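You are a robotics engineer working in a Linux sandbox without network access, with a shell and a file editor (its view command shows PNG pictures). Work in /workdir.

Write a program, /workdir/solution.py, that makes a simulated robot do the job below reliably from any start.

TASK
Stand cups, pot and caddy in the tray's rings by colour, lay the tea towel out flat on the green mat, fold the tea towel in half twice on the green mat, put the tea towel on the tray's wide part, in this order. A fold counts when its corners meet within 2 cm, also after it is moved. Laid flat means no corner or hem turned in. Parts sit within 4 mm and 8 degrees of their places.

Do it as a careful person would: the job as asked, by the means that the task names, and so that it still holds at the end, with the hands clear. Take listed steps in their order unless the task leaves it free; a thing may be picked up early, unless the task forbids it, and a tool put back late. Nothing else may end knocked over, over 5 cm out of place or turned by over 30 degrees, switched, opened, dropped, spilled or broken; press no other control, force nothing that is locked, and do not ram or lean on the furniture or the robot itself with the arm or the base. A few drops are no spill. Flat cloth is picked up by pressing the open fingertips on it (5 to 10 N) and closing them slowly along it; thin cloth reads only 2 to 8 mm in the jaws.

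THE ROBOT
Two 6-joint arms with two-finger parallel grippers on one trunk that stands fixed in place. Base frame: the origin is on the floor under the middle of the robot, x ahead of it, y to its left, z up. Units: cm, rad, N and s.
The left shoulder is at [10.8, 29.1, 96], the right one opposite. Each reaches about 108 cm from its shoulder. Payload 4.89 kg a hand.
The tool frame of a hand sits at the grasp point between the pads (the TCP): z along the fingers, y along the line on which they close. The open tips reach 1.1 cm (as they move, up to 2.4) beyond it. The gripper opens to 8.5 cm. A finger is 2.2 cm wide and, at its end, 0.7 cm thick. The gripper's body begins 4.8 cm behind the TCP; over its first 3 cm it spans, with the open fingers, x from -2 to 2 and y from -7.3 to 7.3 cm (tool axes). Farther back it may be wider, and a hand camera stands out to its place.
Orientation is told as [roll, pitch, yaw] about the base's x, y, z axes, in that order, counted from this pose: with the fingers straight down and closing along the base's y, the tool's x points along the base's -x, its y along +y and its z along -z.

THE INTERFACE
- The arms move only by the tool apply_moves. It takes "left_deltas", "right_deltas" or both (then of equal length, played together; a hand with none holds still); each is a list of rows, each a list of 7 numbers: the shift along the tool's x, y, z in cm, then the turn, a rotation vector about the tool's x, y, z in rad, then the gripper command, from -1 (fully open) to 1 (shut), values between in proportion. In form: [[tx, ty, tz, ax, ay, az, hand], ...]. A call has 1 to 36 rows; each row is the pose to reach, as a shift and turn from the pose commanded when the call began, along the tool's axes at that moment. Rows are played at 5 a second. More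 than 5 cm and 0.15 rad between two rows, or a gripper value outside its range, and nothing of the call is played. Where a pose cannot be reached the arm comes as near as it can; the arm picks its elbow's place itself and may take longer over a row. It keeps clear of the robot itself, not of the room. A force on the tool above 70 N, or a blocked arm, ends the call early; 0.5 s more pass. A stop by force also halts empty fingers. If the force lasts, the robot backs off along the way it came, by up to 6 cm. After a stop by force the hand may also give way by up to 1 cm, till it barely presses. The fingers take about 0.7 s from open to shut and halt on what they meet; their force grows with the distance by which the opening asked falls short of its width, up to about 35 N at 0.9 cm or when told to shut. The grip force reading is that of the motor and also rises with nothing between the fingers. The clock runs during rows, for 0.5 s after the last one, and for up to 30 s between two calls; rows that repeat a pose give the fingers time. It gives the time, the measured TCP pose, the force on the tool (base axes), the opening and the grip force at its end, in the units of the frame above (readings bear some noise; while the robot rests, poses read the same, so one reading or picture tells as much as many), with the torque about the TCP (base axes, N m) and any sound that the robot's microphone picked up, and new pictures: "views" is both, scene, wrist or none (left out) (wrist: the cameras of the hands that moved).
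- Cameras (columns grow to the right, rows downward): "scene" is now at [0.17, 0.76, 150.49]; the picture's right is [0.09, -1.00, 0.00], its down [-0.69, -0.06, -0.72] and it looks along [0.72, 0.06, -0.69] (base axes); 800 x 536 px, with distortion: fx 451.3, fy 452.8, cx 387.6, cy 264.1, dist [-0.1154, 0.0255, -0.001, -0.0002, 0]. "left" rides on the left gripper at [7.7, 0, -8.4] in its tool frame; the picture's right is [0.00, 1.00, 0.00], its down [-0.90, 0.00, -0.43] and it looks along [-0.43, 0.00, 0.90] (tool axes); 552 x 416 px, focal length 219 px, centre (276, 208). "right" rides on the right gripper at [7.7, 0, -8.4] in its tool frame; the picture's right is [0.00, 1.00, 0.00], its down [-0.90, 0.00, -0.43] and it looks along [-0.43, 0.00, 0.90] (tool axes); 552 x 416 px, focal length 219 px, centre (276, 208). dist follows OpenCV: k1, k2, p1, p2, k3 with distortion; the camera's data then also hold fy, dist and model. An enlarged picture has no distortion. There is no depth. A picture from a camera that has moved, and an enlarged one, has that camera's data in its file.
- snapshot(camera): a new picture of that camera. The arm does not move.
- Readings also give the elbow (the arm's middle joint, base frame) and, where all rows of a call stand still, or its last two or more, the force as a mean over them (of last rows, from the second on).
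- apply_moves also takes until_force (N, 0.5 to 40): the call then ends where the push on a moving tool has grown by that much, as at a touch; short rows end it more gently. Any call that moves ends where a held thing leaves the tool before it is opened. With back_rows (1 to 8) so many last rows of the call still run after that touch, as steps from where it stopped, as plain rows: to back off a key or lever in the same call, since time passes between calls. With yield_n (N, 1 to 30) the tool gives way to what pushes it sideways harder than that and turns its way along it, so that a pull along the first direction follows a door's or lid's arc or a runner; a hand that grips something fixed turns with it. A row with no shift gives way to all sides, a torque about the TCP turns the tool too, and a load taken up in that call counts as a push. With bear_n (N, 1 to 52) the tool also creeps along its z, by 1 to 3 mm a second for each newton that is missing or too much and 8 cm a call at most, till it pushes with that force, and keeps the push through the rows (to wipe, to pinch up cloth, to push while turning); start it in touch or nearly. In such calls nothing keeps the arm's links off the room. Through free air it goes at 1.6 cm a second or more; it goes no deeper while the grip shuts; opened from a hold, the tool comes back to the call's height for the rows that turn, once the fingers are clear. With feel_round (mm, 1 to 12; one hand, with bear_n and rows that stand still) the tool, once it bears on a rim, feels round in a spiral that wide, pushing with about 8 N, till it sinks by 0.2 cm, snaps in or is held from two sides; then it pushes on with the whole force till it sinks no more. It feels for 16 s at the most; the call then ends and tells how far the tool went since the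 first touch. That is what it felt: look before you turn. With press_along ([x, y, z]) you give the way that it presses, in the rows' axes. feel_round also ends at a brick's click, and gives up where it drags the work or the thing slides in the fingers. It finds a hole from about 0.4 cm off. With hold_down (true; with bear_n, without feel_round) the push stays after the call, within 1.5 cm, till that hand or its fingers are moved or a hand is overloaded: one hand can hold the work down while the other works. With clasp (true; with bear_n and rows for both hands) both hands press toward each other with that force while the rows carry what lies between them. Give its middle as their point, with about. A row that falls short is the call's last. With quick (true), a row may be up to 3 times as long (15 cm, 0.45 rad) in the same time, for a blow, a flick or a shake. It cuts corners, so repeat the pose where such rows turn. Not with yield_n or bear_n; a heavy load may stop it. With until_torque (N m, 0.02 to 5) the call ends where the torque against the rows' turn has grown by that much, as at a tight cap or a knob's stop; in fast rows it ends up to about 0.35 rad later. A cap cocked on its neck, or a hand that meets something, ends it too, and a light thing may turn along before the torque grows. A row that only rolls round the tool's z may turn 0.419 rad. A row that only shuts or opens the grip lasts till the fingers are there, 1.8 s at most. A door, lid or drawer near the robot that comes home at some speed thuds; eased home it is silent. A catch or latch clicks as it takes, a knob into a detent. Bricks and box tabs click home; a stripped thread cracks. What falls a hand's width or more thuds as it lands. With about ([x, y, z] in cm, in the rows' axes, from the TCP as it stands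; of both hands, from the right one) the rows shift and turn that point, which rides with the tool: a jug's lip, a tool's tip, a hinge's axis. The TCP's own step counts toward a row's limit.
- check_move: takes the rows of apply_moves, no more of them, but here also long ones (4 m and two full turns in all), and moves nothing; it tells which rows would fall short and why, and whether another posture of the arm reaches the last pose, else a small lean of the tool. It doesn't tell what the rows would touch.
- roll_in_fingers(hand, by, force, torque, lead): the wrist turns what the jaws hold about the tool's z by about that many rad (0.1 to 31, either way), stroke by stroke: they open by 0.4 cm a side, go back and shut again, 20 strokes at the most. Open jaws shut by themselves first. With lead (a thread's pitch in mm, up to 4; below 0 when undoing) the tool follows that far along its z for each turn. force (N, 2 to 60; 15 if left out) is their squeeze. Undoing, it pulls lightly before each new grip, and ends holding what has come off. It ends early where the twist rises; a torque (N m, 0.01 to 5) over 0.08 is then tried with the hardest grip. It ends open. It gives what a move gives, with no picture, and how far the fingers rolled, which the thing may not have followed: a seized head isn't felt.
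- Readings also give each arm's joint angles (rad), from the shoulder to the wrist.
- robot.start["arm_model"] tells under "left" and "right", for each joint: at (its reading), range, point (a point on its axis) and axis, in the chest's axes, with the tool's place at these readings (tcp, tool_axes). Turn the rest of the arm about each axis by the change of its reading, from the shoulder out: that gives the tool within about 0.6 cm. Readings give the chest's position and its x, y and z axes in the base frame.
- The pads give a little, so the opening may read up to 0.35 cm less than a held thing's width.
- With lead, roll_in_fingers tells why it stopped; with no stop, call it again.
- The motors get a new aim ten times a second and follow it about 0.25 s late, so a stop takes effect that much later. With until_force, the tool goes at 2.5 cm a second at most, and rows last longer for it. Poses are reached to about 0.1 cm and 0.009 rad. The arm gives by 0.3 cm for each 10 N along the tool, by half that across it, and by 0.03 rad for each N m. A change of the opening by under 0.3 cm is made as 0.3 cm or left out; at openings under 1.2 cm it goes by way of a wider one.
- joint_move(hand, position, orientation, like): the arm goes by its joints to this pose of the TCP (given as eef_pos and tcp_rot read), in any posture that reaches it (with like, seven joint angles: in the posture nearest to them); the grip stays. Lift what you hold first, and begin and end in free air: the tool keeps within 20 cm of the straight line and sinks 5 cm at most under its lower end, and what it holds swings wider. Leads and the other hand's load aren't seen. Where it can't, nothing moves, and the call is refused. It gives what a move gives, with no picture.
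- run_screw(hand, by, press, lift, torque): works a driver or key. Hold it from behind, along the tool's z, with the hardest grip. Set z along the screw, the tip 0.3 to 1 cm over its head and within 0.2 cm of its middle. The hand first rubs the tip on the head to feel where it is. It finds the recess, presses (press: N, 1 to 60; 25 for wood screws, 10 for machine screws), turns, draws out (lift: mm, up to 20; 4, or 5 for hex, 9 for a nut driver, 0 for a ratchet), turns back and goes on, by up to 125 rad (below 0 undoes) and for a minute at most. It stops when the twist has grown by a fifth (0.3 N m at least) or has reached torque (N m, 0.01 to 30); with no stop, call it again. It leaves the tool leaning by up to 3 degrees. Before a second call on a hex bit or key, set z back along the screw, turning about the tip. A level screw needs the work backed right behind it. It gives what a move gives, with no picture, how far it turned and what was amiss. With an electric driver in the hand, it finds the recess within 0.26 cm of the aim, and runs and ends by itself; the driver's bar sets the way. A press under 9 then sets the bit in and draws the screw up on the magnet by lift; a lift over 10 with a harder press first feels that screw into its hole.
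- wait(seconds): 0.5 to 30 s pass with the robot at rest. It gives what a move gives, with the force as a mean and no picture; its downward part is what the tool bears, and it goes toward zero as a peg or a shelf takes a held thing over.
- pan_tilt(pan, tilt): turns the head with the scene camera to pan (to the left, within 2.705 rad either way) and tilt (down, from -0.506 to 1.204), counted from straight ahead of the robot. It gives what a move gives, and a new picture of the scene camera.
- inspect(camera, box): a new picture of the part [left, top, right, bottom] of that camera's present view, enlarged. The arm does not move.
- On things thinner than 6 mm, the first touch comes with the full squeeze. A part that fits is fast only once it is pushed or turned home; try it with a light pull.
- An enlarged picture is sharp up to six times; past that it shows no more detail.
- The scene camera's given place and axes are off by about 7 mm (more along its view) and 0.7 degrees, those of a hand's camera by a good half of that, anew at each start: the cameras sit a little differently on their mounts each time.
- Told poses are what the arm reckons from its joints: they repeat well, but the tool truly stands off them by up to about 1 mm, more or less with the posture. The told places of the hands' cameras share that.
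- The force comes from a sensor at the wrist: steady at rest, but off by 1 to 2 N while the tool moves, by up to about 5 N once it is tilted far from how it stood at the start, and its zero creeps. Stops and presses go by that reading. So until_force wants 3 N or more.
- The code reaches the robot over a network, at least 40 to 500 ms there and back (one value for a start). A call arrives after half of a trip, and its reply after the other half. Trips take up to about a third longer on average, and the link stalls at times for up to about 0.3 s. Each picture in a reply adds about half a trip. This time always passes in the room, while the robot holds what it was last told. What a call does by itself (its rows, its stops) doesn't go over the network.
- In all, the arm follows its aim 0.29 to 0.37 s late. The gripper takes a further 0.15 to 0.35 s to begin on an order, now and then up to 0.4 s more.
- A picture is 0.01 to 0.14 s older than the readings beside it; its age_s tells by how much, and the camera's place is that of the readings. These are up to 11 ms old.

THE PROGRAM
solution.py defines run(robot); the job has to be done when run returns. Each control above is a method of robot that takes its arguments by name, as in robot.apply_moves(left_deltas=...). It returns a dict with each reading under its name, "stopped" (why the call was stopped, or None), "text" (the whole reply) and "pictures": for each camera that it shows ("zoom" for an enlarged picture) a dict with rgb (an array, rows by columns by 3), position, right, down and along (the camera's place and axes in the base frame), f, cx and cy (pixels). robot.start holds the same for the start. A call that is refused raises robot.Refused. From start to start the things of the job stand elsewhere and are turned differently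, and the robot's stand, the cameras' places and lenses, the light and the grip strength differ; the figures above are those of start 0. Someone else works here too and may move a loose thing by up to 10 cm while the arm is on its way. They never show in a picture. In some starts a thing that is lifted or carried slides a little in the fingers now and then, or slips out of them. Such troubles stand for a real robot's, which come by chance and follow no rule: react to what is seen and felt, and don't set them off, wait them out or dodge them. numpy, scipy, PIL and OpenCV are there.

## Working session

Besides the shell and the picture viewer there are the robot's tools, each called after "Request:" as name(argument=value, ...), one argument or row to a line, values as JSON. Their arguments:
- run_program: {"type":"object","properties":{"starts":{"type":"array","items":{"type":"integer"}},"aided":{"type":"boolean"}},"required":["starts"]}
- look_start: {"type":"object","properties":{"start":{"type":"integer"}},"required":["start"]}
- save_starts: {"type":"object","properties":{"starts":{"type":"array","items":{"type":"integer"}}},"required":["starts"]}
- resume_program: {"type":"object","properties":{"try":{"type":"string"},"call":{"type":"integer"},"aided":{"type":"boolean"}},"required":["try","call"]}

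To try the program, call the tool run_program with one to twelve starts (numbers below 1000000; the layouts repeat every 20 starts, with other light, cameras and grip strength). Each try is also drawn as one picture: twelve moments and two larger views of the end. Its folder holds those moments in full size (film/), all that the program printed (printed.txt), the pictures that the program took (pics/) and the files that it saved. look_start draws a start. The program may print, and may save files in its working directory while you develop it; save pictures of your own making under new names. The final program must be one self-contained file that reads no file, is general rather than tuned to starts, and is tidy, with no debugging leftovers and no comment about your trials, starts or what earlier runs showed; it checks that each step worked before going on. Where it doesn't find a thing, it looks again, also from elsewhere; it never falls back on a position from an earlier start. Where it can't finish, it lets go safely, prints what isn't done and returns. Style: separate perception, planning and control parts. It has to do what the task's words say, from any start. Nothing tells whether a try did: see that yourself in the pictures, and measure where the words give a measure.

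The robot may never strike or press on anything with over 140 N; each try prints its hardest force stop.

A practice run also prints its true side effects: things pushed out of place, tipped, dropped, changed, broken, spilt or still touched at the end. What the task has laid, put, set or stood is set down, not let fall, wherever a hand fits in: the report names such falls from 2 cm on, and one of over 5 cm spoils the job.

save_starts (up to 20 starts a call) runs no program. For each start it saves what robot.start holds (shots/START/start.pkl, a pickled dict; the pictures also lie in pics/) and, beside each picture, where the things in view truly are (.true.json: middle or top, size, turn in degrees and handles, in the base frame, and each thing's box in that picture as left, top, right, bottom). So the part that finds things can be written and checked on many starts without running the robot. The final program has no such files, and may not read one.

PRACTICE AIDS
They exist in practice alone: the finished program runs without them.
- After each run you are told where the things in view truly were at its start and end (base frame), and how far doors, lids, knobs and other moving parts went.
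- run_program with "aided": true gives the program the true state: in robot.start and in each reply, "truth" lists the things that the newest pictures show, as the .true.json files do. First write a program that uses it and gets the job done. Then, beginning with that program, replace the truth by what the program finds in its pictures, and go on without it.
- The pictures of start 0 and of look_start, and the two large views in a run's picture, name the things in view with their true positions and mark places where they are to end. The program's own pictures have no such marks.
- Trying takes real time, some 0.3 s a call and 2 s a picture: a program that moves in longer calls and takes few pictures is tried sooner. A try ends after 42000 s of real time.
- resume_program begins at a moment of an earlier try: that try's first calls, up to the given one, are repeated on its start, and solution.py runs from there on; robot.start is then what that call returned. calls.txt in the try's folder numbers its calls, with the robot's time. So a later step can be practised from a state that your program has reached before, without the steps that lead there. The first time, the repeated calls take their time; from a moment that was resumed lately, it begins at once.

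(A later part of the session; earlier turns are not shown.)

```bash
cd /workdir; cat src/75_flat.py src/30_towel.py; cat exp/z4.py exp/dev.py
```

```text
# ======================================================================================
# The job: laying the towel flat. Each step takes a look at it and returns a new one.
# ======================================================================================

def lies_spread(towel, table):
    """Whether the towel shows its full size and lies across the mat, within easy reach."""
    return (towel.is_spread(1.0) and abs(towel.quadrangle.bearing - math.pi / 2) < 0.35
            and towel.quadrangle.point(0, 0)[0] < flat_middle(table)[0] + 6.0)


def slide_into_place(rig, table, towel, way):
    goal = flat_middle(table) + TOWEL_WIDTH / 2 * way
    slide_cloth(rig, plan_slide(rig.arms, towel, way, goal[0], table.z), PINCH_OPENING, table.clear_z)
    return look_at_mat(rig, table)


def roll_out_hems(rig, table, towel, first_way):
    """Slides a nearly open towel to and fro until no long hem is turned under."""
    for way, least_share in ((first_way, 0.7), (-first_way, 0.87), (first_way, 0.87)):
        if lies_spread(towel, table) or towel.area < least_share * TOWEL_AREA:
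            break
        towel = slide_into_place(rig, table, towel, way)
    return towel


def hang_over_edge(rig, table, towel, middle_y):
    strokes = plan_overhang(rig.arms, towel.quadrangle, table.edge_x, middle_y, table.z + 0.15)
    slide_cloth(rig, strokes, WIDE_OPENING, table.clear_z)
    return look_at_mat(rig, table)


def smooth_corners(rig, table, towel):
    """Lays down corners that stand up, which hardly shows from above, or that lie on top."""
    for pair in ((3, 0), (2, 1)):
        corners = {hand: towel.corners[index] for hand, index in zip(HANDS, pair)}
        scoop_cloth(rig, {hand: plan_scoop(rig.arms[hand], corner,
                                           table.z + (0.1 if corner.is_turned_in else 0.4))
                          for hand, corner in corners.items()}, table.clear_z)
    return look_at_mat(rig, table)


def strip_near_corners(rig, table, towel):
    """Lets the near corners hang over the table's edge and draws them back over it, which
    turns them out."""
    if not any(towel.corners[index].is_turned_in for index in (0, 3)):
        return towel
    towel = hang_over_edge(rig, table, towel, table.mat.centre[1])
    return slide_into_place(rig, table, towel, AHEAD)


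def bring_far_corners_near(rig, table, towel):
    """Turns the towel round on the mat if a far corner is turned in."""
    if not any(towel.corners[index].is_turned_in for index in (1, 2)):
        return towel
    for goal in (flat_middle(table) + 4.5 * AHEAD, flat_middle(table)):
        if towel.is_open:
            strokes = plan_quarter_turn(rig.arms, towel.quadrangle, goal, table.z)
            slide_cloth(rig, strokes, PINCH_OPENING, table.clear_z)
            towel = look_at_mat(rig, table)
    return towel


def square_up(rig, table, towel):
    for _ in range(4):
        if lies_spread(towel, table) and towel.quadrangle.skew > 0.6:
            strokes = plan_squaring(rig.arms, towel.quadrangle, table.z)
            slide_cloth(rig, strokes, PINCH_OPENING, table.clear_z, 0.25)
            towel = look_at_mat(rig, table)
    return towel


def has_corners_out(towel):
    return not any(corner.is_turned_in for corner in towel.corners)


def make_neat(rig, table, towel):
    """Turns a spread towel's corners out, squares it and smooths it."""
    for cure in (strip_near_corners, smooth_corners, bring_far_corners_near, strip_near_corners,
                 smooth_corners, strip_near_corners):
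        if lies_spread(towel, table) and not has_corners_out(towel):
            towel = roll_out_hems(rig, table, cure(rig, table, towel), -AHEAD)
    for step in (square_up, smooth_corners):
        if lies_spread(towel, table) and has_corners_out(towel):
            towel = step(rig, table, towel)
    return towel


def lay_flat(rig, table, tea_set):
    """Works on the towel until a fresh look shows it flat and square; returns its outline."""
    misses, ways, just_laid = Misses(), [None], True
    for _ in range(40):
        try:
            towel = look_at_mat(rig, table)
            if just_laid:
                just_laid = False
                if ways[-1] is not None:
                    towel = roll_out_hems(rig, table, towel, -ways[-1])
                towel = make_neat(rig, table, towel)
            if lies_spread(towel, table) and has_corners_out(towel):
                return towel.quadrangle
            if towel.area < 120:
                fetch_towel(rig, table, tea_set, misses)
                ways = [None]
            else:
                ways.append(open_further(rig, table, towel, misses, ways))
            misses, just_laid = Misses(), True
        except Trouble as trouble:
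            print(f"Looking again: {trouble}.")
            free_hands(rig, table)
    raise Trouble("the towel could not be laid flat")


# ======================================================================================
# Perception: the towel
# ======================================================================================

TOWEL_LENGTH, TOWEL_WIDTH = 43.3, 29.4
TOWEL_AREA = TOWEL_LENGTH * TOWEL_WIDTH
STRIPE_PITCH, STRIPE_WIDTH = 4.92, 1.03


def thin_blue(rgb, seen, cell):
    """Which cells of a top view are blue and too narrow for anything but a stripe."""
    blue = is_blue(rgb) & seen
    return blue & ~opened(blue, 2.0 / cell)


def stripe_spots(view, low, high, z, spacing=2.0):
    """Places at height z in a region where the towel's blue stripes are seen."""
    top = TopView(view, low, high, z, 0.25)
    stripes = thin_blue(top.rgb, top.seen, top.cell)
    spots = top.grid[stripes & heaviest_patch(closed(stripes, 12), stripes)]
    return spacing * np.unique(np.rint(spots / spacing), axis=0)


def stripes_end(spots, outward):
    """Where the stripes of a heap end on one side, and the way that they run there."""
    near_end = spots[spots @ outward > (spots @ outward).max() - 5.0]
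    gaps = (near_end[:, None] - near_end).reshape(-1, 2)
    gaps = gaps[np.linalg.norm(gaps, axis=1) < 3.0]
    way = np.linalg.eigh(gaps.T @ gaps + 0.1 * len(gaps) * np.outer(outward, outward))[1][:, 1]
    way = way * np.sign(way @ outward)
    last = near_end[near_end @ way > (near_end @ way).max() - 3.0] @ left_of(way)
    return (near_end @ way).max() * way + (last.min() + last.max()) / 2 * left_of(way), way


def stripes_front(view, near, way, z):
    """How far along a way the stripes of the folded towel reach, or None if they don't run so."""
    spots = stripe_spots(view, near - 17.0, near + 17.0, z, 0.25)
    if len(spots) < 100 or abs(Rectangle.around(spots).along @ way) < 0.97:
        return None
    return float(np.percentile(spots @ way, 99.5))


@dataclass(eq=False)
class Tip:
    """A point of the towel's outline that juts out, with the directions of its two edges.

    likeness (0 to 1) tells how much it looks like one of the towel's own corners; then
    `along` follows the long hem.
    """
    place: np.ndarray
    along: np.ndarray
    across: np.ndarray
    likeness: float


@dataclass
class Corner:
    """Where a corner of the spread towel belongs, and how far inward of that the cloth begins."""
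    place: np.ndarray
    inward: np.ndarray
    lack: float

    @property
    def is_turned_in(self):
        return self.lack > 0.85


class TowelView:
    """The towel's outline and stripes, as one view shows them on a plain, level ground."""

    CELL = 0.15

    def __init__(self, view, ground, z, has_ground_colour):
        corners = ground.corners(2.0)
        self.top = top = TopView(view, corners.min(axis=0), corners.max(axis=0), z + 0.15, self.CELL)
        rgb = cv2.GaussianBlur(top.rgb, (0, 0), 0.8)
        within = (ground.margin(top.grid) > 0.35) & top.seen
        self.stripes = thin_blue(rgb, within, self.CELL)
        self.bare = has_ground_colour(rgb) & within
        if self.bare.any():
            tints = np.stack(chroma(rgb), axis=-1)
            usual = np.median(tints[self.bare], axis=0)
            self.bare &= tints @ usual > usual @ usual / 2
        cloth = heaviest_patch(opened(within & ~self.bare, 2), self.stripes)
        self.outline = self.trace_outline(cloth) if (cloth & self.stripes).any() else np.zeros((0, 2))
        cloth = np.zeros(cloth.shape, np.uint8)
        if len(self.outline):
            self.outline = self.sharpened(self.outline, view, z + 0.15)
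            cv2.fillPoly(cloth, [np.int32(np.rint((self.outline - top.low) / self.CELL))[:, ::-1]], 1)
        self.area = cloth.sum() * self.CELL ** 2
        self.is_open = self.area > 0.75 * TOWEL_AREA
        self.depth = (ndimage.distance_transform_edt(cloth)
                      - ndimage.distance_transform_edt(1 - cloth)) * self.CELL

    def trace_outline(self, cloth, step=0.2):
        """Evenly spaced points round the cloth, counterclockwise."""
        contours = cv2.findContours(np.uint8(cloth), cv2.RETR_EXTERNAL, cv2.CHAIN_APPROX_NONE)[0]
        points = self.top.place(max(contours, key=len)[::-1, 0, ::-1])
        points = ndimage.gaussian_filter1d(points, 1.0, axis=0, mode="wrap")
        if cv2.contourArea(np.float32(points), oriented=True) < 0:
            points = points[::-1]
        travelled = np.r_[0, np.cumsum(np.linalg.norm(np.diff(points, axis=0), axis=1))]
        stations = np.arange(0, travelled[-1], step)
        return np.stack([np.interp(stations, travelled, axis) for axis in points.T], axis=1)

    @staticmethod
    def sharpened(outline, view, z):
        """The outline, moved sideways to where the picture changes most steeply."""
        tangents = ndimage.gaussian_filter1d(outline, 2.0, axis=0, order=1, mode="wrap")
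        normals = tangents[:, ::-1] * (1, -1) / (np.linalg.norm(tangents, axis=1)[:, None] + 1e-9)
        offsets = np.arange(-0.9, 0.61, 0.05)
        colours = view.sample(view.rgb, at_height(
            outline[:, None] + offsets[:, None] * normals[:, None], z))[0]
        steepness = np.linalg.norm(ndimage.gaussian_filter1d(colours, 1.5, axis=1, order=1), axis=2)
        shifts = offsets[np.argmax(steepness * (np.abs(offsets + 0.1) < 0.45), axis=1)]
        return outline + ndimage.median_filter(shifts, 7, mode="wrap")[:, None] * normals

    def quadrangle(self):
        return Quadrangle.fitting(self.outline)

    def corners(self):
        """The quadrangle's corners, each with how much of it is missing from the outline."""
        corners = []
        for place, following in self.quadrangle.sides:
            ways = np.array([rotated(unit(following - place), angle)
                             for angle in np.linspace(0.35, 1.22, 30)])
            lacks = ((self.outline - place) @ ways.T).min(axis=0)
            corners.append(Corner(place, ways[np.argmax(lacks)], lacks.max()))
        return corners

    def is_spread(self, leeway):
        """Whether the towel shows its full size, with at most small corners turned in."""
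        if self.area < 0.95 * TOWEL_AREA:
            return False
        outline = self.quadrangle
        lack = max(TOWEL_WIDTH - outline.depths.min(), TOWEL_LENGTH - outline.breadths.min(),
                   outline.misfit(self.outline))
        return lack < leeway and max(corner.lack for corner in self.corners) < 3.6

    def is_folded_to(self, length, width, leeway):
        """Whether the outline is that of layers which lie on each other and have this size."""
        if self.area < 0.85 * length * width:
            return False
        outline = self.quadrangle
        shorter, longer = sorted((outline.depths, outline.breadths), key=sum)
        return max(*(longer - length), *(shorter - width), outline.misfit(self.outline)) < leeway

    def stripe_normals(self):
        """The direction across each stripe as a complex number of twice its angle; else zero."""
        dx, dy = np.gradient(ndimage.gaussian_filter(np.float32(self.stripes), 2.0))
        doubled = ndimage.gaussian_filter((dx + 1j * dy) ** 2, 4.0)
        return self.stripes * doubled / (np.abs(doubled) + 1e-9)

    def striped_share(self, start, end):
        """The share of a line beside which stripes run along it, as they do by an open long hem."""
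        across = left_of(unit(end - start))
        normals = self.top.lookup(self.stripe_normals, np.linspace(start, end, 24)[2:-2, None]
                                  + np.arange(-5.5, 5.6, 0.3)[:, None] * across)
        return ((normals / complex(*across) ** 2).real > 0.8).any(axis=1).mean()

    def tips(self):
        """The outline's jutting points."""
        ahead, behind = (np.roll(self.outline, shift, axis=0) - self.outline for shift in (-10, 10))
        angles = (np.arctan2(*behind.T[::-1]) - np.arctan2(*ahead.T[::-1])) % (2 * math.pi)
        sharpest = (angles == ndimage.minimum_filter1d(angles, 15, mode="wrap")) & (angles < 2.35)
        return [self.tip_at(index) for index in np.flatnonzero(sharpest)]

    def tip_at(self, index):
        """The tip at a point of the outline, read as the kind of corner that it resembles most."""
        sides = [self.outline.take(index + way * np.arange(3, 19), axis=0, mode="wrap")
                 for way in (1, -1)]
        lines = [(side.mean(axis=0), unit(side[8:].mean(axis=0) - side[:8].mean(axis=0)))
                 for side in sides]
        (a, first), (b, second) = lines
        crossing = a + first * np.linalg.lstsq(np.c_[first, -second], b - a, rcond=None)[0][0]
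        place = crossing if distance(crossing, self.outline[index]) < 0.8 else self.outline[index]
        bend = max(np.abs((side - middle) @ left_of(way)).max()
                   for side, (middle, way) in zip(sides, lines))
        squareness = math.exp(-(first @ second / 0.45) ** 2 - (bend / 0.5) ** 2)
        squareness *= self.top.lookup(self.bare, place - 0.7 * unit(first + second))
        return max((Tip(place, along, across, squareness * self.match(place, along, across, blue_hem))
                    for along, across in ((first, second), (second, first))
                    for blue_hem in (True, False)), key=lambda tip: tip.likeness)

    def match(self, corner, along, across, blue_hem):
        """How well (0 to 1) the stripes next to a point are those at a corner of the towel."""
        def blue_at(depths):
            runs = np.linspace(0.6, 3.6, 11)[:, None, None]
            return self.top.lookup(self.stripes, corner + runs * along + depths[:, None] * across)

        white_width = TOWEL_WIDTH % STRIPE_PITCH - STRIPE_WIDTH
        stripe = (0.0 if blue_hem else white_width) + STRIPE_WIDTH * np.array([0.15, 0.5, 0.85])
        gap = (STRIPE_WIDTH if blue_hem else 0.0) + np.linspace(0.5, white_width - 0.7, 6)
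        return float(blue_at(stripe).any(axis=1).mean() * (1 - blue_at(gap).mean()) ** 4)
def snap(rig, tag, c=None, r=12):
    c = tc().mean(axis=0) if c is None else c
    rig.picture('scene', at_height(c + square_of_shifts(r, 2 * r)[:, :2], 74.0)); log('SNAP', tag, _tz())
def _after(name, tag, where):
    f = globals()[name]
    def g(rig, *a, **k):
        r = f(rig, *a, **k); snap(rig, tag, where(rig)); return r
    globals()[name] = g
_sw = Rig.sweep_jaws
def sweep(rig, hands, opening, *a):
    if list(hands) == ['left'] and opening > 5: snap(rig, 'towed', rig.tip('left')[:2])
    _sw(rig, hands, opening, *a)
    if list(hands) == ['left']: snap(rig, f'swept {opening}', rig.tip('left')[:2]); rig.picture('left')
Rig.sweep_jaws = sweep
_after('work_jaws', 'jaws', lambda rig: (rig.tip('left') + rig.tip('right'))[:2] / 2)
_after('fold_second', 'packet', lambda rig: tc().mean(axis=0) + (-5, 10))
_after('put_on_tray', 'end', lambda rig: rig.tip('left')[:2])
def run(robot):
    rig, table, st = _restore(robot, '026_start37'); ts = _unpack(st['tea_set'])
    rig.rise(HANDS, 85)
    half = look_at_mat(rig, table)
    try: put_on_tray(rig, table, ts, fold_second(rig, table, half))
    except Trouble as t: log('TROUBLE', t); snap(rig, 'trouble', rig.tip('left')[:2])

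# ---------------- development wrapper (not part of the final program) ----------------
import time as _time, pickle as _pickle, traceback as _tb, builtins as _b, os as _os
np.set_printoptions(precision=2, suppress=True, linewidth=200)
_LOG = open('log.txt', 'a'); _b.print('WALL', _time.strftime('%H:%M:%S'), file=_LOG); _T0 = _time.time(); TRUTH = {}; CAP = [6500]
START = int(_os.getcwd().split('start')[-1].split('_')[0]) if 'start' in _os.getcwd() else -1
def log(*a): _b.print(*a, file=_LOG, flush=True)
def print(*a): log('PRINT', *a); _b.print(*a)
class _Spy:
    def __init__(s, robot):
        s.r = robot; s.start = robot.start; s.Refused = robot.Refused; s.n = 0; s.pics = 0; s.note(robot.start)
    def note(s, reply):
        t = reply.get('truth')
        if t:
            TRUTH['all'] = t
            for x in t: TRUTH[x['name']] = x
    def __getattr__(s, name):
        def call(**kw):
            if _time.time() - _T0 > CAP[0]: raise RuntimeError('dev time cap')
            s.n += 1; r = getattr(s.r, name)(**kw); s.note(r)
            if name in ('snapshot', 'inspect'):
                s.pics += 1; t = TRUTH.get('tea towel', {})
                log(f"{s.n:3d} pic {kw['camera']}", 'towel', t.get('own_corners'), t.get('lies_open'), t.get('top_z'))
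            else:
                hs = [h for h in HANDS if h + '_deltas' in kw]
                n = len(kw[hs[0] + '_deltas']) if hs else 0
                log(f"{s.n:3d} real {_time.time()-_T0:4.0f} t {r['time']:5.1f} n{n}", *[f"{h[0]} {r[h+'_eef_pos']} {np.array(r[h+'_tcp_rot'])} F{r[h+'_ft_force']} w{r[h+'_width']} g{r[h+'_gripper_force']}" for h in hs],
                    (r['stopped'] or '')[:70], *[x[:150] for x in r['text'].split('\n') if 'reach' in x or 'short' in x or 'sound' in x])
            return r
        return call
def _traced(name, show):
    f = globals().get(name)
    if f is None: return
    def g(*a, **k):
        r = f(*a, **k)
        try: log('   >', name, show(r, *a))
        except Exception as e: log('   >', name, 'show failed', e)
        return r
    globals()[name] = g
_NM = {'cup': 'small tea cup', 'pot': 'sugar pot', 'caddy': 'tea caddy'}
def _err(t):
    c = [x for x in TRUTH.get('all', []) if x['name'] == _NM[t.kind.name]]
    if not c: return ''
    x = min(c, key=lambda x: distance(x['centre'][:2], t.foot[:2]))
    return f"err {t.foot - np.r_[x['centre'][:2], x['foot_top_z'][0]]} tilt {x['tilt']}"
def _terr(t):
    x = TRUTH.get('tea tray')
    return x and f"err {t.centre - x['centre'][:2]} {math.degrees(wrap(t.yaw - math.radians(x['yaw']))):.1f}"
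_depth = [0]
_traced('touch_table', lambda r, *a: r)
_traced('calibrate_mount', lambda r, *a: (r[0], r[1].centre, round(r[2], 2)))
_traced('survey_tea_set', lambda r, *a: [(t.kind.name, t.foot, round(t.score, 2), _err(t)) for t in r.things])
_traced('refine_tray', lambda r, *a: (r[0].centre, round(r[1], 2), _terr(r[0])))
_traced('plan_carry', lambda r, *a: r)
_rt = refine_thing
def refine_thing(views, *a, **k):
    r = _rt(views, *a, **k)
    if len(views) == 1: log('   > refine_thing', r.kind.name, r.foot, 'from', a[0].foot, round(r.score, 2), _err(r))
    return r
_P = lambda ps: ps and {h: p and (p.spot, 'yaw', round(p.pose.yaw, 2), 'lean', p.pose.lean, 'op', p.opening) for h, p in ps.items()}
_traced('plan_spread', lambda r, *a: (_P(r[0]), r[1]))
_traced('plan_lift', lambda r, *a: r and _P({r[0]: r[1]}))
_traced('plan_fetch', lambda r, *a: _P({a[1]: r}))
_traced('plan_crease', lambda r, *a: _P(r))
_traced('plan_slide', lambda r, *a: {h: [p.position[:2] for p in v] for h, v in r.items()})
_traced('pull_taut', lambda r, *a: r)
_traced('sight_far_hem', lambda r, *a: (a[2], round(a[3], 2), round(r, 2), tc().tolist() if TRUTH else ''))
_traced('line_up', lambda r, *a: (r, tc().tolist() if TRUTH else ''))
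_traced('table_edge_x', lambda r, *a: r)
_traced('lay_flat', lambda r, *a: 'FLAT ' + _tz())
_traced('fold_first', lambda r, *a: 'HALF ' + _tz())
_traced('fold_second', lambda r, *a: 'PACKET ' + _tz())
_traced('look_at_wide_part', lambda r, *a: 'TRAY ' + _tz())
_traced('plan_squaring', lambda r, *a: {h: [p.position[:2] for p in v] for h, v in r.items()})
_N = [0]
def _tz(): t = TRUTH.get('tea towel'); return str((t['own_corners'], t['lies_open'], t['top_z'])) if t else ''
def tc(): return np.array(TRUTH['tea towel']['own_corners'])[:, :2]
def _spread():
    if 'tea towel' not in TRUTH: return ''
    c = tc()
    return f"SPREAD {np.round([distance(c[i], c[j]) for i, j in ((0, 1), (2, 3), (0, 3), (1, 2), (0, 2), (1, 3))], 1)}"
def draw_towel(tw, k=1):
    im = np.clip(tw.top.rgb * tw.top.seen[..., None], 0, 255).astype(np.uint8).copy(); tips = tw.tips() if len(tw.outline) else []
    P = lambda p: tuple(int(round(v)) for v in ((p - tw.top.low) / tw.CELL)[::-1])
    for t in tips:
        c = (255, 0, 0) if t.likeness > .6 else (255, 160, 0)
        cv2.line(im, P(t.place), P(t.place + 3 * t.along), c, 1)
    if 'tea towel' in TRUTH:
        for c in tc(): cv2.circle(im, P(c), 2, (255, 0, 255), 1)
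    im = np.ascontiguousarray(im[::-1, ::-1]); H, W = im.shape[:2]
    for t in tips:
        x, y = P(t.place - 2 * unit(t.along + t.across)); cv2.putText(im, f"{t.likeness:.2f}".replace('0.', '.'), (W - x - 14, H - y + 4), 0, 0.4, (255, 255, 255))
    _N[0] += 1; cv2.putText(im, f"{START}/{_N[0]}", (4, 14), 0, 0.5, (255, 255, 0)); cv2.imwrite(f'top{_N[0]:02d}.png', im[:, :, ::-1])
    r = tw.quadrangle if len(tw.outline) and tw.area > 200 else None
    return f"top{_N[0]} area {tw.area:.0f} " + (f"{r.point(0, 0)} d{r.depths} b{r.breadths} skew {r.skew:.1f} dir {math.degrees(angle_of(r.point(0, 1) - r.point(0, -1))):.0f} mf {r.misfit(tw.outline):.1f} lack {np.round([c.lack for c in tw.corners], 1)} " if r else '') + _spread()
_traced('look_at_mat', lambda r, *a: draw_towel(r))
_traced('look_at_wide_part', lambda r, *a: draw_towel(r))
def _staged(name):
    f = globals().get(name)
    if f is None: return
    def g(*a, **k):
        log('STAGE', name, 'after call', a[0].robot.n)
        if name == 'fold_onto_tray': _keep(a[0], a[1], tea_set=_pack(a[2]))
        return f(*a, **k)
    globals()[name] = g
for _n in 'fold_onto_tray fetch_towel spread_out slide_into_place open_further fold_first fold_second put_on_tray line_up tow_into_tray hang_over_edge smooth_corners bring_far_corners_near make_neat free_hands seat_tea_set withdraw'.split(): _staged(_n)
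def _pack(ts): return dict(tray=ts.tray.__dict__, kinds=[k.name for k in ts.kinds], things=[(t.kind.name, t.foot) for t in ts.things], spots=ts.towel_spots)
def _unpack(d):
    K = {k.name: k for k in KINDS}
    return TeaSet(Tray(**d['tray']), [K[n] for n in d['kinds']], [Thing(K[n], f) for n, f in d['things']], d['spots'])
def _keep(rig, table, **more):
    _pickle.dump(dict(start={k: v for k, v in rig.robot.start.items() if k in ('arm_model', 'chest position', 'pictures')}, mounts=rig.mounts, whites=rig.whites, z=table.z, mat=table.mat.__dict__, **more), open('state.pkl', 'wb'))
def _restore(robot, folder):
    st = _pickle.load(open(f'/workdir/runs/{folder}/state.pkl', 'rb'))
    robot.start = dict(robot.start, **st['start']); rig = Rig(robot); rig.mounts, rig.whites = st['mounts'], st['whites']
    rig.asked = {h: (0.0 if rig.opening(h) < 1.5 else rig.opening(h)) for h in HANDS}
    return rig, Table(st['z'], Rectangle(**st['mat']), st['mat']['centre'][0] - 29.0), st
#EXTRA#
_run = run
def run(robot):
    try: _run(_Spy(robot))
    except BaseException:
        log(_tb.format_exc()); _b.print('DEV-EXC', _tb.format_exc().splitlines()[-1]); raise SystemExit(1)
    log('END real', round(_time.time() - _T0))
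```

```bash
cd /workdir; cut -c1-260 runs/032_start37/log.txt | tail -62; ls runs/032_start37/pics | tail -30; tail -15 runs/032_start37/calls.txt
```

```text
 15 real   96 t 384.8 n8 l [50.66, -2.23, 74.12] [ 1.27 -0.07 -1.78] F[0.2, 1.1, 5.3] w3.39 g0.0 r [50.91, -19.32, 74.22] [-1.27  0.07  1.36] F[-2.1, -0.6, -0.6] w3.43 g0.1  right hand out of reach, approached as far as the arm can: row 1 (row 1: the arm would
 16 real  103 t 386.8 n7 l [50.35, -2.32, 73.9] [ 1.26 -0.06 -1.79] F[0.8, 2.1, 5.9] w2.61 g0.1 r [50.86, -19.32, 74.17] [-1.27  0.07  1.36] F[-1.9, -0.6, -0.6] w2.54 g0.1  right hand out of reach, approached as far as the arm can: row 1 (row 1: the arm would 
 17 real  109 t 388.7 n6 l [50.05, -2.26, 73.73] [ 1.25 -0.07 -1.78] F[0.9, 1.4, 5.3] w1.68 g0.1 r [50.77, -19.3, 74.09] [-1.27  0.07  1.36] F[-1.9, -0.6, -0.5] w1.72 g0.1  right hand out of reach, approached as far as the arm can: row 1 (row 1: the arm would 
 18 real  117 t 390.6 n5 l [49.74, -2.27, 73.51] [ 1.24 -0.07 -1.78] F[-0.1, 1.9, 5.5] w0.82 g0.0 r [50.77, -19.3, 74.1] [-1.27  0.07  1.36] F[-1.9, -0.5, -0.7] w0.9 g0.2  right hand out of reach, approached as far as the arm can: row 1 (row 1: the arm would m
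 19 real  126 t 392.5 n4 l [49.66, -2.25, 73.45] [ 1.23 -0.08 -1.78] F[0.5, 1.7, 6.2] w0.23 g15.6 r [50.63, -19.33, 74.08] [-1.27  0.07  1.36] F[-2.1, -0.7, -0.6] w0.27 g24.7  right hand out of reach, approached as far as the arm can: row 1 (row 1: the arm wou
 20 pic scene towel [[49.4, -21.1, 74.5], [78.1, -22.3, 72.3], [78.7, -22.2, 72.3], [49.6, -20.9, 74.3]] 0.49 74.5
SNAP jaws ([[49.4, -21.1, 74.5], [78.1, -22.3, 72.3], [78.7, -22.2, 72.3], [49.6, -20.9, 74.3]], 0.49, 74.5)
 21 real  147 t 395.6 n8 l [45.97, -2.18, 76.61] [ 0.84 -0.15 -1.74] F[0.2, 1.8, 3.5] w0.23 g16.3 r [46.03, -19.19, 76.6] [-0.83  0.15  1.41] F[-0.5, 0.1, -0.6] w0.27 g24.8 
 22 real  165 t 398.3 n18 l [46.07, -1.41, 76.64] [ 0.84 -0.15 -1.74] F[-0.2, -0.5, 3.7] w0.23 g16.1 r [46.1, -19.99, 76.69] [-0.83  0.15  1.41] F[-0.7, 1.7, -0.8] w0.27 g25.5 stopped in row 9 (right hand): the force on the tool changed by as muc
   > pull_taut 18.569372864608106
 23 real  192 t 402.1 n14 l [58.63, -1.68, 85.51] [ 0.02 -0.22 -1.57] F[-0.2, 0.1, -1.4] w0.23 g16.0 r [58.58, -19.87, 85.55] [-0.02  0.22  1.57] F[-0.6, 0.9, -0.5] w0.27 g25.2 
 24 pic left towel [[58.6, -21.7, 86.7], [72.8, -22.9, 72.3], [73.4, -22.8, 72.3], [58.5, -21.5, 86.7]] 0.29 86.7
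   > sight_far_hem ('left', np.float64(73.35), np.float64(73.55), [[58.6, -21.7], [72.8, -22.9], [73.4, -22.8], [58.5, -21.5]])
 25 pic right towel [[58.6, -21.7, 86.7], [72.8, -22.9, 72.3], [73.4, -22.8, 72.3], [58.5, -21.5, 86.7]] 0.29 86.7
   > sight_far_hem ('right', np.float64(73.35), np.float64(73.35), [[58.6, -21.7], [72.8, -22.9], [73.4, -22.8], [58.5, -21.5]])
 26 real  233 t 407.5 n17 l [71.25, -1.68, 75.96] [-0.59 -0.18 -1.45] F[0.0, -1.7, -2.7] w0.23 g15.2 r [70.91, -19.91, 75.89] [0.59 0.19 1.69] F[-1.8, 1.1, -0.1] w0.27 g25.1 
 27 real  245 t 410.6 n10 l [72.33, -1.84, 76.1] [ 0.   -0.22 -1.57] F[0.2, 0.4, -1.7] w4.52 g0.1 r [71.93, -19.87, 76.24] [-0.    0.22  1.57] F[0.1, 0.9, -1.1] w4.56 g0.2 
 28 pic scene towel [[74.0, -22.2, 72.6], [72.8, -22.9, 72.2], [73.4, -22.8, 72.2], [73.8, -21.8, 72.8]] 0.26 74.1
SNAP jaws ([[74.0, -22.2, 72.6], [72.8, -22.9, 72.2], [73.4, -22.8, 72.2], [73.8, -21.8, 72.8]], 0.26, 74.1)
 29 real  255 t 415.0 n14 l [75.3, -1.69, 74.69] [ 0.   -0.22 -1.58] F[1.1, 0.1, 1.2] w4.52 g0.4 r [75.14, -19.77, 74.74] [0.   0.23 1.57] F[-1.2, 0.7, 4.7] w4.6 g0.7 
 30 real  262 t 417.2 n6 l [75.3, -1.78, 84.91] [ 0.   -0.22 -1.58] F[-0.8, 0.4, -2.2] w4.52 g0.1 r [75.1, -19.87, 84.84] [-0.    0.23  1.57] F[-0.2, 0.9, -0.7] w4.56 g0.1 
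 31 real  265 t 421.2 n15 l [62.98, 23.68, 96.15] [-0.   -0.   -0.59] F[-0.8, -0.2, -1.2] w4.52 g0.0 r [73.37, -25.45, 114.05] [-0.  0.  0.] F[0.2, 0.6, -1.0] w4.56 g0.1 
 32 pic right towel [[74.0, -22.2, 72.6], [72.9, -22.9, 72.2], [73.5, -22.8, 72.2], [73.8, -21.9, 72.8]] 0.26 74.1
   > look_at_mat top3 area 332 [ 66.36 -11.58] d[14.89 14.9 ] b[21.98 21.94] skew 0.6 dir 91 mf 0.2 lack [0.3 0.5 0.  0.3] SPREAD [1.3 0.9 0.4 0.6 0.8 1.3]
   > fold_second PACKET ([[74.0, -22.2, 72.6], [72.9, -22.9, 72.2], [73.5, -22.8, 72.2], [73.8, -21.9, 72.8]], 0.26, 74.1)
 33 pic scene towel [[74.0, -22.2, 72.6], [72.9, -22.9, 72.2], [73.5, -22.8, 72.2], [73.8, -21.9, 72.8]] 0.26 74.1
SNAP packet ([[74.0, -22.2, 72.6], [72.9, -22.9, 72.2], [73.5, -22.8, 72.2], [73.8, -21.9, 72.8]], 0.26, 74.1)
STAGE put_on_tray after call 33
 34 real  269 t 425.5 n11 l [48.12, 62.08, 104.02] [ 0.    0.01 -0.01] F[-0.5, -0.8, -0.8] w4.52 g0.0 r [49.95, -49.94, 104.01] [0. 0. 0.] F[0.3, 0.8, -0.6] w4.56 g0.1 
 35 pic scene towel [[74.0, -22.2, 72.6], [72.9, -22.9, 72.2], [73.5, -22.8, 72.2], [73.8, -21.9, 72.8]] 0.26 74.1
   > refine_tray (array([95.94, 24.18]), np.float64(0.82), 'err [ 0.14 -0.22] 0.2')
STAGE line_up after call 35
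 36 real  273 t 431.6 n21 l [66.48, -11.58, 77.02] [ 0.   -0.    0.01] F[-1.0, 1.2, 0.1] w8.0 g0.1 
 37 real  275 t 433.8 n6 l [66.33, -11.57, 73.98] [0.   0.01 0.  ] F[-1.4, 0.4, -0.3] w8.0 g0.2 
 38 real  325 t 442.0 n36 l [67.63, 11.12, 73.65] [ 0.01 -0.   -1.6 ] F[-0.3, -1.3, 5.2] w8.07 g1.9 
 39 real  345 t 445.6 n13 l [68.16, 21.44, 73.67] [ 0.    0.01 -1.6 ] F[-0.2, -1.6, 4.8] w8.07 g1.9 
 40 real  350 t 447.8 n6 l [68.17, 21.55, 84.85] [-0.    0.01 -1.6 ] F[-0.8, 0.7, -0.2] w8.0 g0.1 
 41 real  352 t 451.9 n14 l [68.67, 21.41, 92.7] [ 0.  0. -0.] F[-0.9, -0.5, -0.4] w8.0 g0.0 
 42 pic left towel [[57.4, 13.9, 72.6], [56.7, 15.1, 72.2], [56.8, 14.5, 72.2], [57.7, 14.2, 72.8]] 0.26 74.1
   > line_up (array([78.63, 21.07]), [[57.4, 13.9], [56.7, 15.1], [56.8, 14.5], [57.7, 14.2]])
STAGE tow_into_tray after call 42
 43 real  355 t 456.5 n16 l [75.42, 21.13, 77.1] [-0.   0.  -1.6] F[-1.0, -0.1, -0.4] w8.0 g0.1 
 44 real  357 t 458.6 n6 l [75.44, 21.13, 73.98] [-0.   0.  -1.6] F[-1.0, -0.3, 0.1] w8.0 g0.0 
 45 real  387 t 464.0 n22 l [72.02, 21.23, 74.87] [ 0.01 -0.01 -1.61] F[0.6, -1.0, 6.2] w0.66 g15.3 
 46 pic scene towel [[58.4, 14.0, 72.6], [57.7, 15.2, 72.2], [57.7, 14.6, 72.2], [58.7, 14.3, 72.8]] 0.2 75.9
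SNAP swept 0.0 ([[58.4, 14.0, 72.6], [57.7, 15.2, 72.2], [57.7, 14.6, 72.2], [58.7, 14.3, 72.8]], 0.2, 75.9)
 47 pic left towel [[58.4, 14.0, 72.6], [57.7, 15.2, 72.2], [57.7, 14.6, 72.2], [58.7, 14.3, 72.8]] 0.2 75.9
 48 real  439 t 470.4 n22 l [105.34, 20.62, 75.65] [ 0.51 -0.08 -1.62] F[-3.3, 1.2, 10.6] w0.62 g14.2 
 49 pic scene towel [[93.5, 12.4, 73.3], [91.3, 13.4, 72.9], [91.0, 12.9, 72.7], [93.7, 12.7, 73.4]] 0.2 77.8
SNAP towed ([[93.5, 12.4, 73.3], [91.3, 13.4, 72.9], [91.0, 12.9, 72.7], [93.7, 12.7, 73.4]], 0.2, 77.8)
 50 real  490 t 477.4 n23 l [101.72, 20.7, 74.92] [ 0.5  -0.08 -1.62] F[0.3, 1.4, 5.6] w8.27 g0.1 
 51 pic scene towel [[89.4, 11.1, 73.8], [86.9, 11.5, 72.9], [86.8, 11.1, 72.7], [89.4, 11.3, 73.9]] 0.25 75.4
SNAP swept 8.0 ([[89.4, 11.1, 73.8], [86.9, 11.5, 72.9], [86.8, 11.1, 72.7], [89.4, 11.3, 73.9]], 0.25, 75.4)
 52 pic left towel [[89.4, 11.1, 73.8], [86.9, 11.5, 72.9], [86.8, 11.1, 72.7], [89.4, 11.3, 73.9]] 0.25 75.4
 53 real  505 t 480.7 n6 l [101.69, 20.73, 84.92] [ 0.5  -0.08 -1.62] F[-0.2, 1.0, 1.7] w8.03 g0.1 
 54 real  507 t 485.2 n17 l [93.0, 21.17, 95.16] [-0.03 -0.12  0.  ] F[-1.0, 0.6, 0.8] w8.03 g0.2 
 55 pic left towel [[89.3, 11.1, 73.9], [86.9, 11.5, 72.9], [86.7, 11.1, 72.7], [89.3, 11.3, 73.9]] 0.25 75.3
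   > look_at_wide_part TRAY ([[89.3, 11.1, 73.9], [86.9, 11.5, 72.9], [86.7, 11.1, 72.7], [89.3, 11.3, 73.9]], 0.25, 75.3)
   > look_at_wide_part top4 area 320 [96.65 19.86] d[22.29 21.37] b[14.05 15.3 ] skew 0.3 dir 99 mf 1.2 lack [0.5 1.  0.1 1.2] SPREAD [2.4 2.6 0.2 0.4 2.6 2.4]
 56 pic scene towel [[89.3, 11.1, 73.9], [86.9, 11.5, 72.9], [86.7, 11.1, 72.7], [89.3, 11.3, 73.9]] 0.25 75.3
SNAP end ([[89.3, 11.1, 73.9], [86.9, 11.5, 72.9], [86.7, 11.1, 72.7], [89.3, 11.3, 73.9]], 0.25, 75.3)
END real 508
195_zoom.json
195_zoom.png
199_zoom.json
199_zoom.png
200_zoom.json
200_zoom.png
204_zoom.json
204_zoom.png
208_zoom.json
208_zoom.png
209_zoom.json
209_zoom.png
211_zoom.json
211_zoom.png
219_left.json
219_left.png
224_zoom.json
224_zoom.png
225_left.json
225_left.png
227_zoom.json
227_zoom.png
229_zoom.json
229_zoom.png
230_left.json
230_left.png
234_zoom.json
234_zoom.png
235_zoom.json
235_zoom.png
179 452.1 s snapshot
180 456.5 s apply_moves
181 458.6 s apply_moves
182 464.0 s apply_moves
183 464.4 s inspect
184 464.9 s snapshot
185 470.4 s apply_moves
186 470.8 s inspect
187 477.4 s apply_moves
188 477.8 s inspect
189 478.3 s snapshot
190 480.7 s apply_moves
191 485.2 s apply_moves
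192 485.5 s inspect
193 486.0 s inspect
```

```bash
cd /workdir; cat exp/y5.py | tail -90; grep -h "TOW\|tow" runs/026_*/log.txt | cut -c1-260 | head -50
```

```text
                if max(e.depth for e in ears) > 2.6: outline = None
            if outline and (outline.skew < 0.6 or pulls == 4):
                SNAP[0] = True; log('FLAT', tc3().tolist()); tlog('flat')
                return outline
            if outline:
                pulls += 1
                slide_cloth(rig, plan_squaring(rig.arms, outline, table.z), table.clear_z, 0.25)
            elif towel.area < 120:
                fetch_towel(rig, table, tea_set, misses)
            elif slides and towel.area > (0.7 if len(slides) == 3 else 0.87) * TOWEL_AREA:
                slide_into_place(rig, table, towel, slides.pop(0), 6.5)
            else:
                slides, pulls, tries = [], 0, [0] * 4
                ways.append(open_further(rig, table, towel, misses, ways))
                slides = [] if ways[-1] is None else [-ways[-1], ways[-1], -ways[-1]]
            misses = Misses()
        except Trouble as trouble:
            print(f"Looking again: {trouble}.")
            free_hands(rig, table)
    raise Trouble("the towel could not be laid flat")

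def snap(rig, tag):
    tips = [rig.tip(h) for h in HANDS if rig.asked[h] == 0.0] or [rig.tip('left')]
    pts = np.array([t + d for t in tips for d in ((10, 12, 3), (-10, -12, 3))] + [at_height(t + d, 72.0) for t in tips for d in ((14, 14, 0), (-18, -20, 0))])
    rig.picture('scene', pts); log('SNAP', tag, tc3().tolist(), _spread(), [rig.opening(h) for h in HANDS], [np.round(t, 1).tolist() for t in tips])
def check_folded(towel, length, width, leeway):
    if towel.area < 0.7 * length * width: raise Trouble("the towel does not lie as it was folded")
    outline = towel.quadrangle; shorter, longer = sorted((outline.depths, outline.breadths), key=sum)
    if max(*(longer - length), *(shorter - width)) > leeway: raise Trouble("the folded towel's corners do not meet")
def lags():
    c = tc(); a, b = (c[0] - c[3])[0], (c[1] - c[2])[0]
    return np.array([a, b])
def pinch_both_layers(rig, table, towel):
    for n, share in enumerate((0.5, 0.8, 0.2)):
        (closed_end, open_end), offset = second_crease(towel); before = lags()
        pinches = plan_crease(rig.arms, (closed_end, open_end + share * offset * AHEAD), table.z, 2)
        take_cloth(rig, pinches, table.clear_z)
        rig.picture('right'); snap(rig, 'pinch2')
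        log('LAG before', before, 'after', lags(), 'w', [rig.opening(h) for h in HANDS])
        if n == 2 or np.abs(lags() - before).max() < 0.9 and all(0.3 < rig.opening(hand) < 0.9 for hand in HANDS): return pinches
        smooth_out(rig, HANDS, PINCH_OPENINGS[2], table.clear_z)
        towel = look_at_mat(rig, table); log('UNDONE', tc3().tolist(), lags())
        check_folded(towel, TOWEL_WIDTH, TOWEL_LENGTH / 2, 1.6)
def close_ups(rig, hand, z, yaw_out):
    c = at_height(tc().mean(axis=0), z)
    rig.picture(hand, c + square_of_shifts(5.0, 10.0)); log('CLOSE top', tc3().tolist())
    if yaw_out is not None:
        try:
            rig.go(hand, rig.arms[hand].viewpoint(c, 24.0, yaw_out, 0.55))
            rig.picture(hand, c + square_of_shifts(4.0, 8.0)); log('CLOSE side')
            rig.rise([hand], z + 25)
        except Trouble as t: log('no side view', t)
_f2 = fold_second
def fold_second(rig, table, towel):
    log('HALF', tc3().tolist()); tlog('half')
    r = _f2(rig, table, towel); log('PACKET', tc3().tolist(), _spread()); tlog('packet')
    close_ups(rig, 'right', table.z + 0.3, None)
    return r

def tow_onto_tray(rig, table, tea_set, packet):
    kind, opening = TOWS[(V + 3 * NTOW[0] + NTOW[0] // 2) % 6]; NTOW[0] += 1
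    log('STAGE tow_onto_tray after call', rig.robot.n); log('TOWVAR', kind, opening)
    way, half = unit(packet.point(0, 1) - packet.point(0, -1)), packet.breadths.mean() / 2
    if kind == 'long':
        lead = half - 2.2; start = packet.point(0, 0) + lead * way
        pinch, _ = plan_pinch(rig.arms["left"], start, way, table.z + 0.3, opening); side = np.zeros(2)
    else:
        lead = half - opening + 0.8; start = packet.point(0, 0) + lead * way
        pinch, _ = plan_pinch(rig.arms["left"], start + opening / 2 * way, -left_of(way), table.z + 0.3, opening); side = way
    if pinch is None: raise Trouble("the folded towel is out of reach")
    rig.park(["right"]); sight_tray(rig, table, tea_set)
    take_cloth(rig, {"left": pinch}, table.clear_z, side); rig.picture('left'); snap(rig, 'towpinch')
    into = way_into(tea_set.tray); spare = opening / 2 * into * (kind != 'long')
    poses = [pinch.at(place + spare, z, bearing - angle_of(way)).shifted(-at_height(spare, 0.0))
             for place, z, bearing in towing_track(tea_set.tray, start, angle_of(way), lead)]
    for part in (slice(None, -13), slice(-13, -6), slice(-6, None)):
        carry_cloth(rig, {"left": poses[part]}, 2.5); snap(rig, 'tow')
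    smooth_out(rig, ["left"], opening, table.clear_z, into * (kind != 'long'))

_lw = look_at_wide_part
def look_at_wide_part(rig, tray):
    r = _lw(rig, tray); log('TRAY', tc3().tolist(), _spread(), tray.wide_part.centre, way_into(tray)); tlog('tray')
    close_ups(rig, 'left', tray.floor_z + 0.3, angle_of(way_into(tray)) + 0.5)
    return r
_ft = fold_onto_tray
def fold_onto_tray(rig, table, ts):
    while True:
        try: _ft(rig, table, ts); log('CYCLE DONE', _spread())
        except Trouble as t: log('CYCLE FAILED', t)
        if _time.time() - _T0 > CAP[0] - 2300: return
  2 pic right towel [[70.4, 47.9, 72.1], [65.5, 40.0, 72.1], [78.4, 23.5, 72.1], [79.6, 26.5, 72.1]] 0.21 79.0
  4 pic scene towel [[70.4, 47.9, 72.1], [65.5, 40.0, 72.1], [78.4, 23.5, 72.1], [79.6, 26.5, 72.1]] 0.21 79.0
 10 pic right towel [[70.4, 47.9, 72.1], [65.5, 40.0, 72.1], [78.4, 23.5, 72.1], [79.6, 26.5, 72.1]] 0.21 79.0
 11 pic left towel [[70.4, 47.9, 72.1], [65.5, 40.0, 72.1], [78.4, 23.5, 72.1], [79.6, 26.5, 72.1]] 0.21 79.0
 13 pic right towel [[70.4, 47.9, 72.1], [65.5, 40.0, 72.1], [78.4, 23.5, 72.1], [79.6, 26.5, 72.1]] 0.21 79.0
 14 pic left towel [[70.4, 47.9, 72.1], [65.5, 40.0, 72.1], [78.4, 23.5, 72.1], [79.6, 26.5, 72.1]] 0.21 79.0
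 16 pic right towel [[70.4, 47.9, 72.1], [65.5, 40.0, 72.1], [78.4, 23.5, 72.1], [79.6, 26.5, 72.1]] 0.21 79.0
 17 pic left towel [[70.4, 47.9, 72.1], [65.5, 40.0, 72.1], [78.4, 23.5, 72.1], [79.6, 26.5, 72.1]] 0.21 79.0
 19 pic right towel [[70.4, 47.9, 72.1], [65.5, 40.0, 72.1], [78.4, 23.5, 72.1], [79.6, 26.5, 72.1]] 0.21 79.0
 20 pic left towel [[70.4, 47.9, 72.1], [65.5, 40.0, 72.1], [78.4, 23.5, 72.1], [79.6, 26.5, 72.1]] 0.21 79.0
 22 pic scene towel [[70.4, 47.9, 72.1], [65.5, 40.0, 72.1], [78.4, 23.5, 72.1], [79.6, 26.5, 72.1]] 0.21 79.0
 24 pic scene towel [[70.4, 47.9, 72.1], [65.5, 40.0, 72.1], [78.4, 23.5, 72.1], [79.6, 26.5, 72.1]] 0.21 79.0
 26 pic left towel [[70.4, 47.9, 72.1], [65.5, 40.0, 72.1], [78.4, 23.5, 72.1], [79.6, 26.5, 72.1]] 0.21 79.0
 28 pic left towel [[70.4, 47.9, 72.1], [65.5, 40.0, 72.1], [78.4, 23.5, 72.1], [79.6, 26.5, 72.1]] 0.21 79.0
 30 pic left towel [[70.4, 47.9, 72.1], [65.5, 40.0, 72.1], [78.4, 23.5, 72.1], [79.6, 26.5, 72.1]] 0.21 79.0
 35 pic left towel [[70.4, 47.9, 72.1], [65.5, 40.0, 72.1], [78.4, 23.5, 72.1], [79.6, 26.5, 72.1]] 0.21 79.0
 37 pic left towel [[70.4, 47.9, 72.1], [65.5, 40.0, 72.1], [78.4, 23.5, 72.1], [79.6, 26.5, 72.1]] 0.21 79.0
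 42 pic left towel [[70.4, 47.9, 72.1], [65.5, 40.0, 72.1], [78.4, 23.5, 72.1], [79.6, 26.5, 72.1]] 0.21 79.0
 47 pic left towel [[70.4, 47.9, 72.1], [65.5, 40.0, 72.1], [78.4, 23.5, 72.1], [79.6, 26.5, 72.1]] 0.21 79.0
 49 pic left towel [[70.4, 47.9, 72.1], [65.5, 40.0, 72.1], [78.4, 23.5, 72.1], [79.6, 26.5, 72.1]] 0.21 79.0
 54 pic left towel [[70.4, 47.9, 72.1], [65.5, 40.0, 72.1], [78.4, 23.5, 72.1], [79.6, 26.5, 72.1]] 0.21 79.0
 59 pic left towel [[70.4, 47.9, 72.1], [65.5, 40.0, 72.1], [78.4, 23.5, 72.1], [79.6, 26.5, 72.1]] 0.21 79.0
 61 pic left towel [[70.4, 47.9, 72.1], [65.5, 40.0, 72.1], [78.4, 23.5, 72.1], [79.6, 26.5, 72.1]] 0.21 79.0
 66 pic left towel [[70.4, 47.9, 72.1], [65.5, 40.0, 72.1], [78.4, 23.5, 72.1], [79.6, 26.5, 72.1]] 0.21 79.0
 71 pic left towel [[70.4, 47.9, 72.1], [65.5, 40.0, 72.1], [78.4, 23.5, 72.1], [79.6, 26.5, 72.1]] 0.21 79.0
 73 pic left towel [[70.4, 47.9, 72.1], [65.5, 40.0, 72.1], [78.4, 23.5, 72.1], [79.6, 26.5, 72.1]] 0.21 79.0
 79 pic scene towel [[70.4, 47.9, 72.1], [65.5, 40.0, 72.1], [78.4, 23.5, 72.1], [79.6, 26.5, 72.1]] 0.21 79.0
 81 pic left towel [[70.4, 47.9, 72.1], [65.5, 40.0, 72.1], [78.4, 23.5, 72.1], [79.6, 26.5, 72.1]] 0.21 79.0
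 83 pic left towel [[70.4, 47.9, 72.1], [65.5, 40.0, 72.1], [78.4, 23.5, 72.1], [79.6, 26.5, 72.1]] 0.21 79.0
 85 pic right towel [[70.4, 47.9, 72.1], [65.5, 40.0, 72.1], [78.4, 23.5, 72.1], [79.6, 26.5, 72.1]] 0.21 79.0
STAGE fetch_towel after call 85
 87 pic scene towel [[70.4, 47.9, 72.1], [65.5, 40.0, 72.1], [78.4, 23.5, 72.1], [79.6, 26.5, 72.1]] 0.21 79.0
 89 pic left towel [[70.4, 47.9, 72.1], [65.5, 40.0, 72.1], [78.4, 23.5, 72.1], [79.6, 26.5, 72.1]] 0.21 79.0
 91 pic left towel [[70.4, 47.9, 72.1], [65.5, 40.0, 72.1], [78.4, 23.5, 72.1], [79.6, 26.5, 72.1]] 0.21 79.0
102 pic right towel [[60.8, -36.4, 72.1], [67.6, -31.0, 72.1], [82.0, -5.1, 72.1], [70.5, -5.6, 72.1]] 0.32 76.7
114 pic right towel [[91.1, -36.4, 72.3], [79.6, -32.4, 74.0], [83.3, 8.7, 72.8], [83.9, 0.1, 72.5]] 0.57 75.2
126 pic right towel [[85.1, -37.7, 73.1], [59.2, -36.6, 72.5], [57.7, 5.3, 72.1], [85.8, 4.7, 72.1]] 0.87 74.8
132 pic right towel [[91.7, -37.8, 72.4], [63.3, -37.0, 73.3], [62.8, 5.6, 72.4], [92.0, 4.7, 72.1]] 0.98 73.3
138 pic right towel [[91.7, -37.8, 72.4], [63.3, -37.5, 73.4], [63.0, 5.5, 72.4], [92.3, 5.2, 72.1]] 1.0 73.4
TOWEL flat {'centre': [77.5, -16.1, 72.1], 'corners': [[91.7, -37.8, 72.4], [92.3, 5.2, 72.1], [63.0, 5.5, 72.4], [63.3, -37.5, 73.4]], 'top_z': 73.4, 'lies_open': 1.0}
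PRINT Beginning anew with the towel: the fingers did not catch the towel.
146 pic right towel [[91.9, -36.4, 72.4], [63.6, -35.8, 73.4], [63.0, 4.0, 72.3], [92.0, 4.3, 72.1]] 0.93 73.5
PRINT Looking again: the fingers did not catch the towel.
154 pic right towel [[92.5, -36.3, 72.1], [64.9, -37.1, 73.4], [64.5, 5.4, 72.4], [92.6, 4.4, 72.1]] 0.94 73.6
166 pic right towel [[85.6, -37.2, 72.4], [59.4, -36.1, 72.1], [58.5, 5.9, 72.1], [85.6, 6.4, 72.1]] 0.89 74.9
172 pic right towel [[91.9, -37.1, 72.2], [63.0, -36.4, 73.3], [62.9, 6.5, 72.6], [92.2, 6.2, 72.1]] 1.0 73.3
TOWEL flat {'centre': [77.4, -15.2, 72.2], 'corners': [[91.9, -37.1, 72.2], [92.2, 6.2, 72.1], [62.9, 6.5, 72.6], [63.0, -36.4, 73.3]], 'top_z': 73.3, 'lies_open': 1.0}
182 pic right towel [[89.9, -28.2, 73.0], [61.1, -27.6, 73.8], [60.1, -28.0, 72.1], [89.7, -27.9, 72.1]] 0.52 73.8
TOWEL half {'centre': [75.0, -17.6, 72.2], 'corners': [[89.9, -28.2, 73.0], [89.8, -6.4, 72.1], [60.1, -6.7, 73.0], [60.1, -28.0, 72.1]], 'top_z': 73.8, 'lies_open': 0.52}
186 pic right towel [[87.1, -28.2, 72.7], [64.1, -27.6, 73.8], [62.8, -27.9, 72.1], [87.1, -27.9, 72.1]] 0.43 75.1
```

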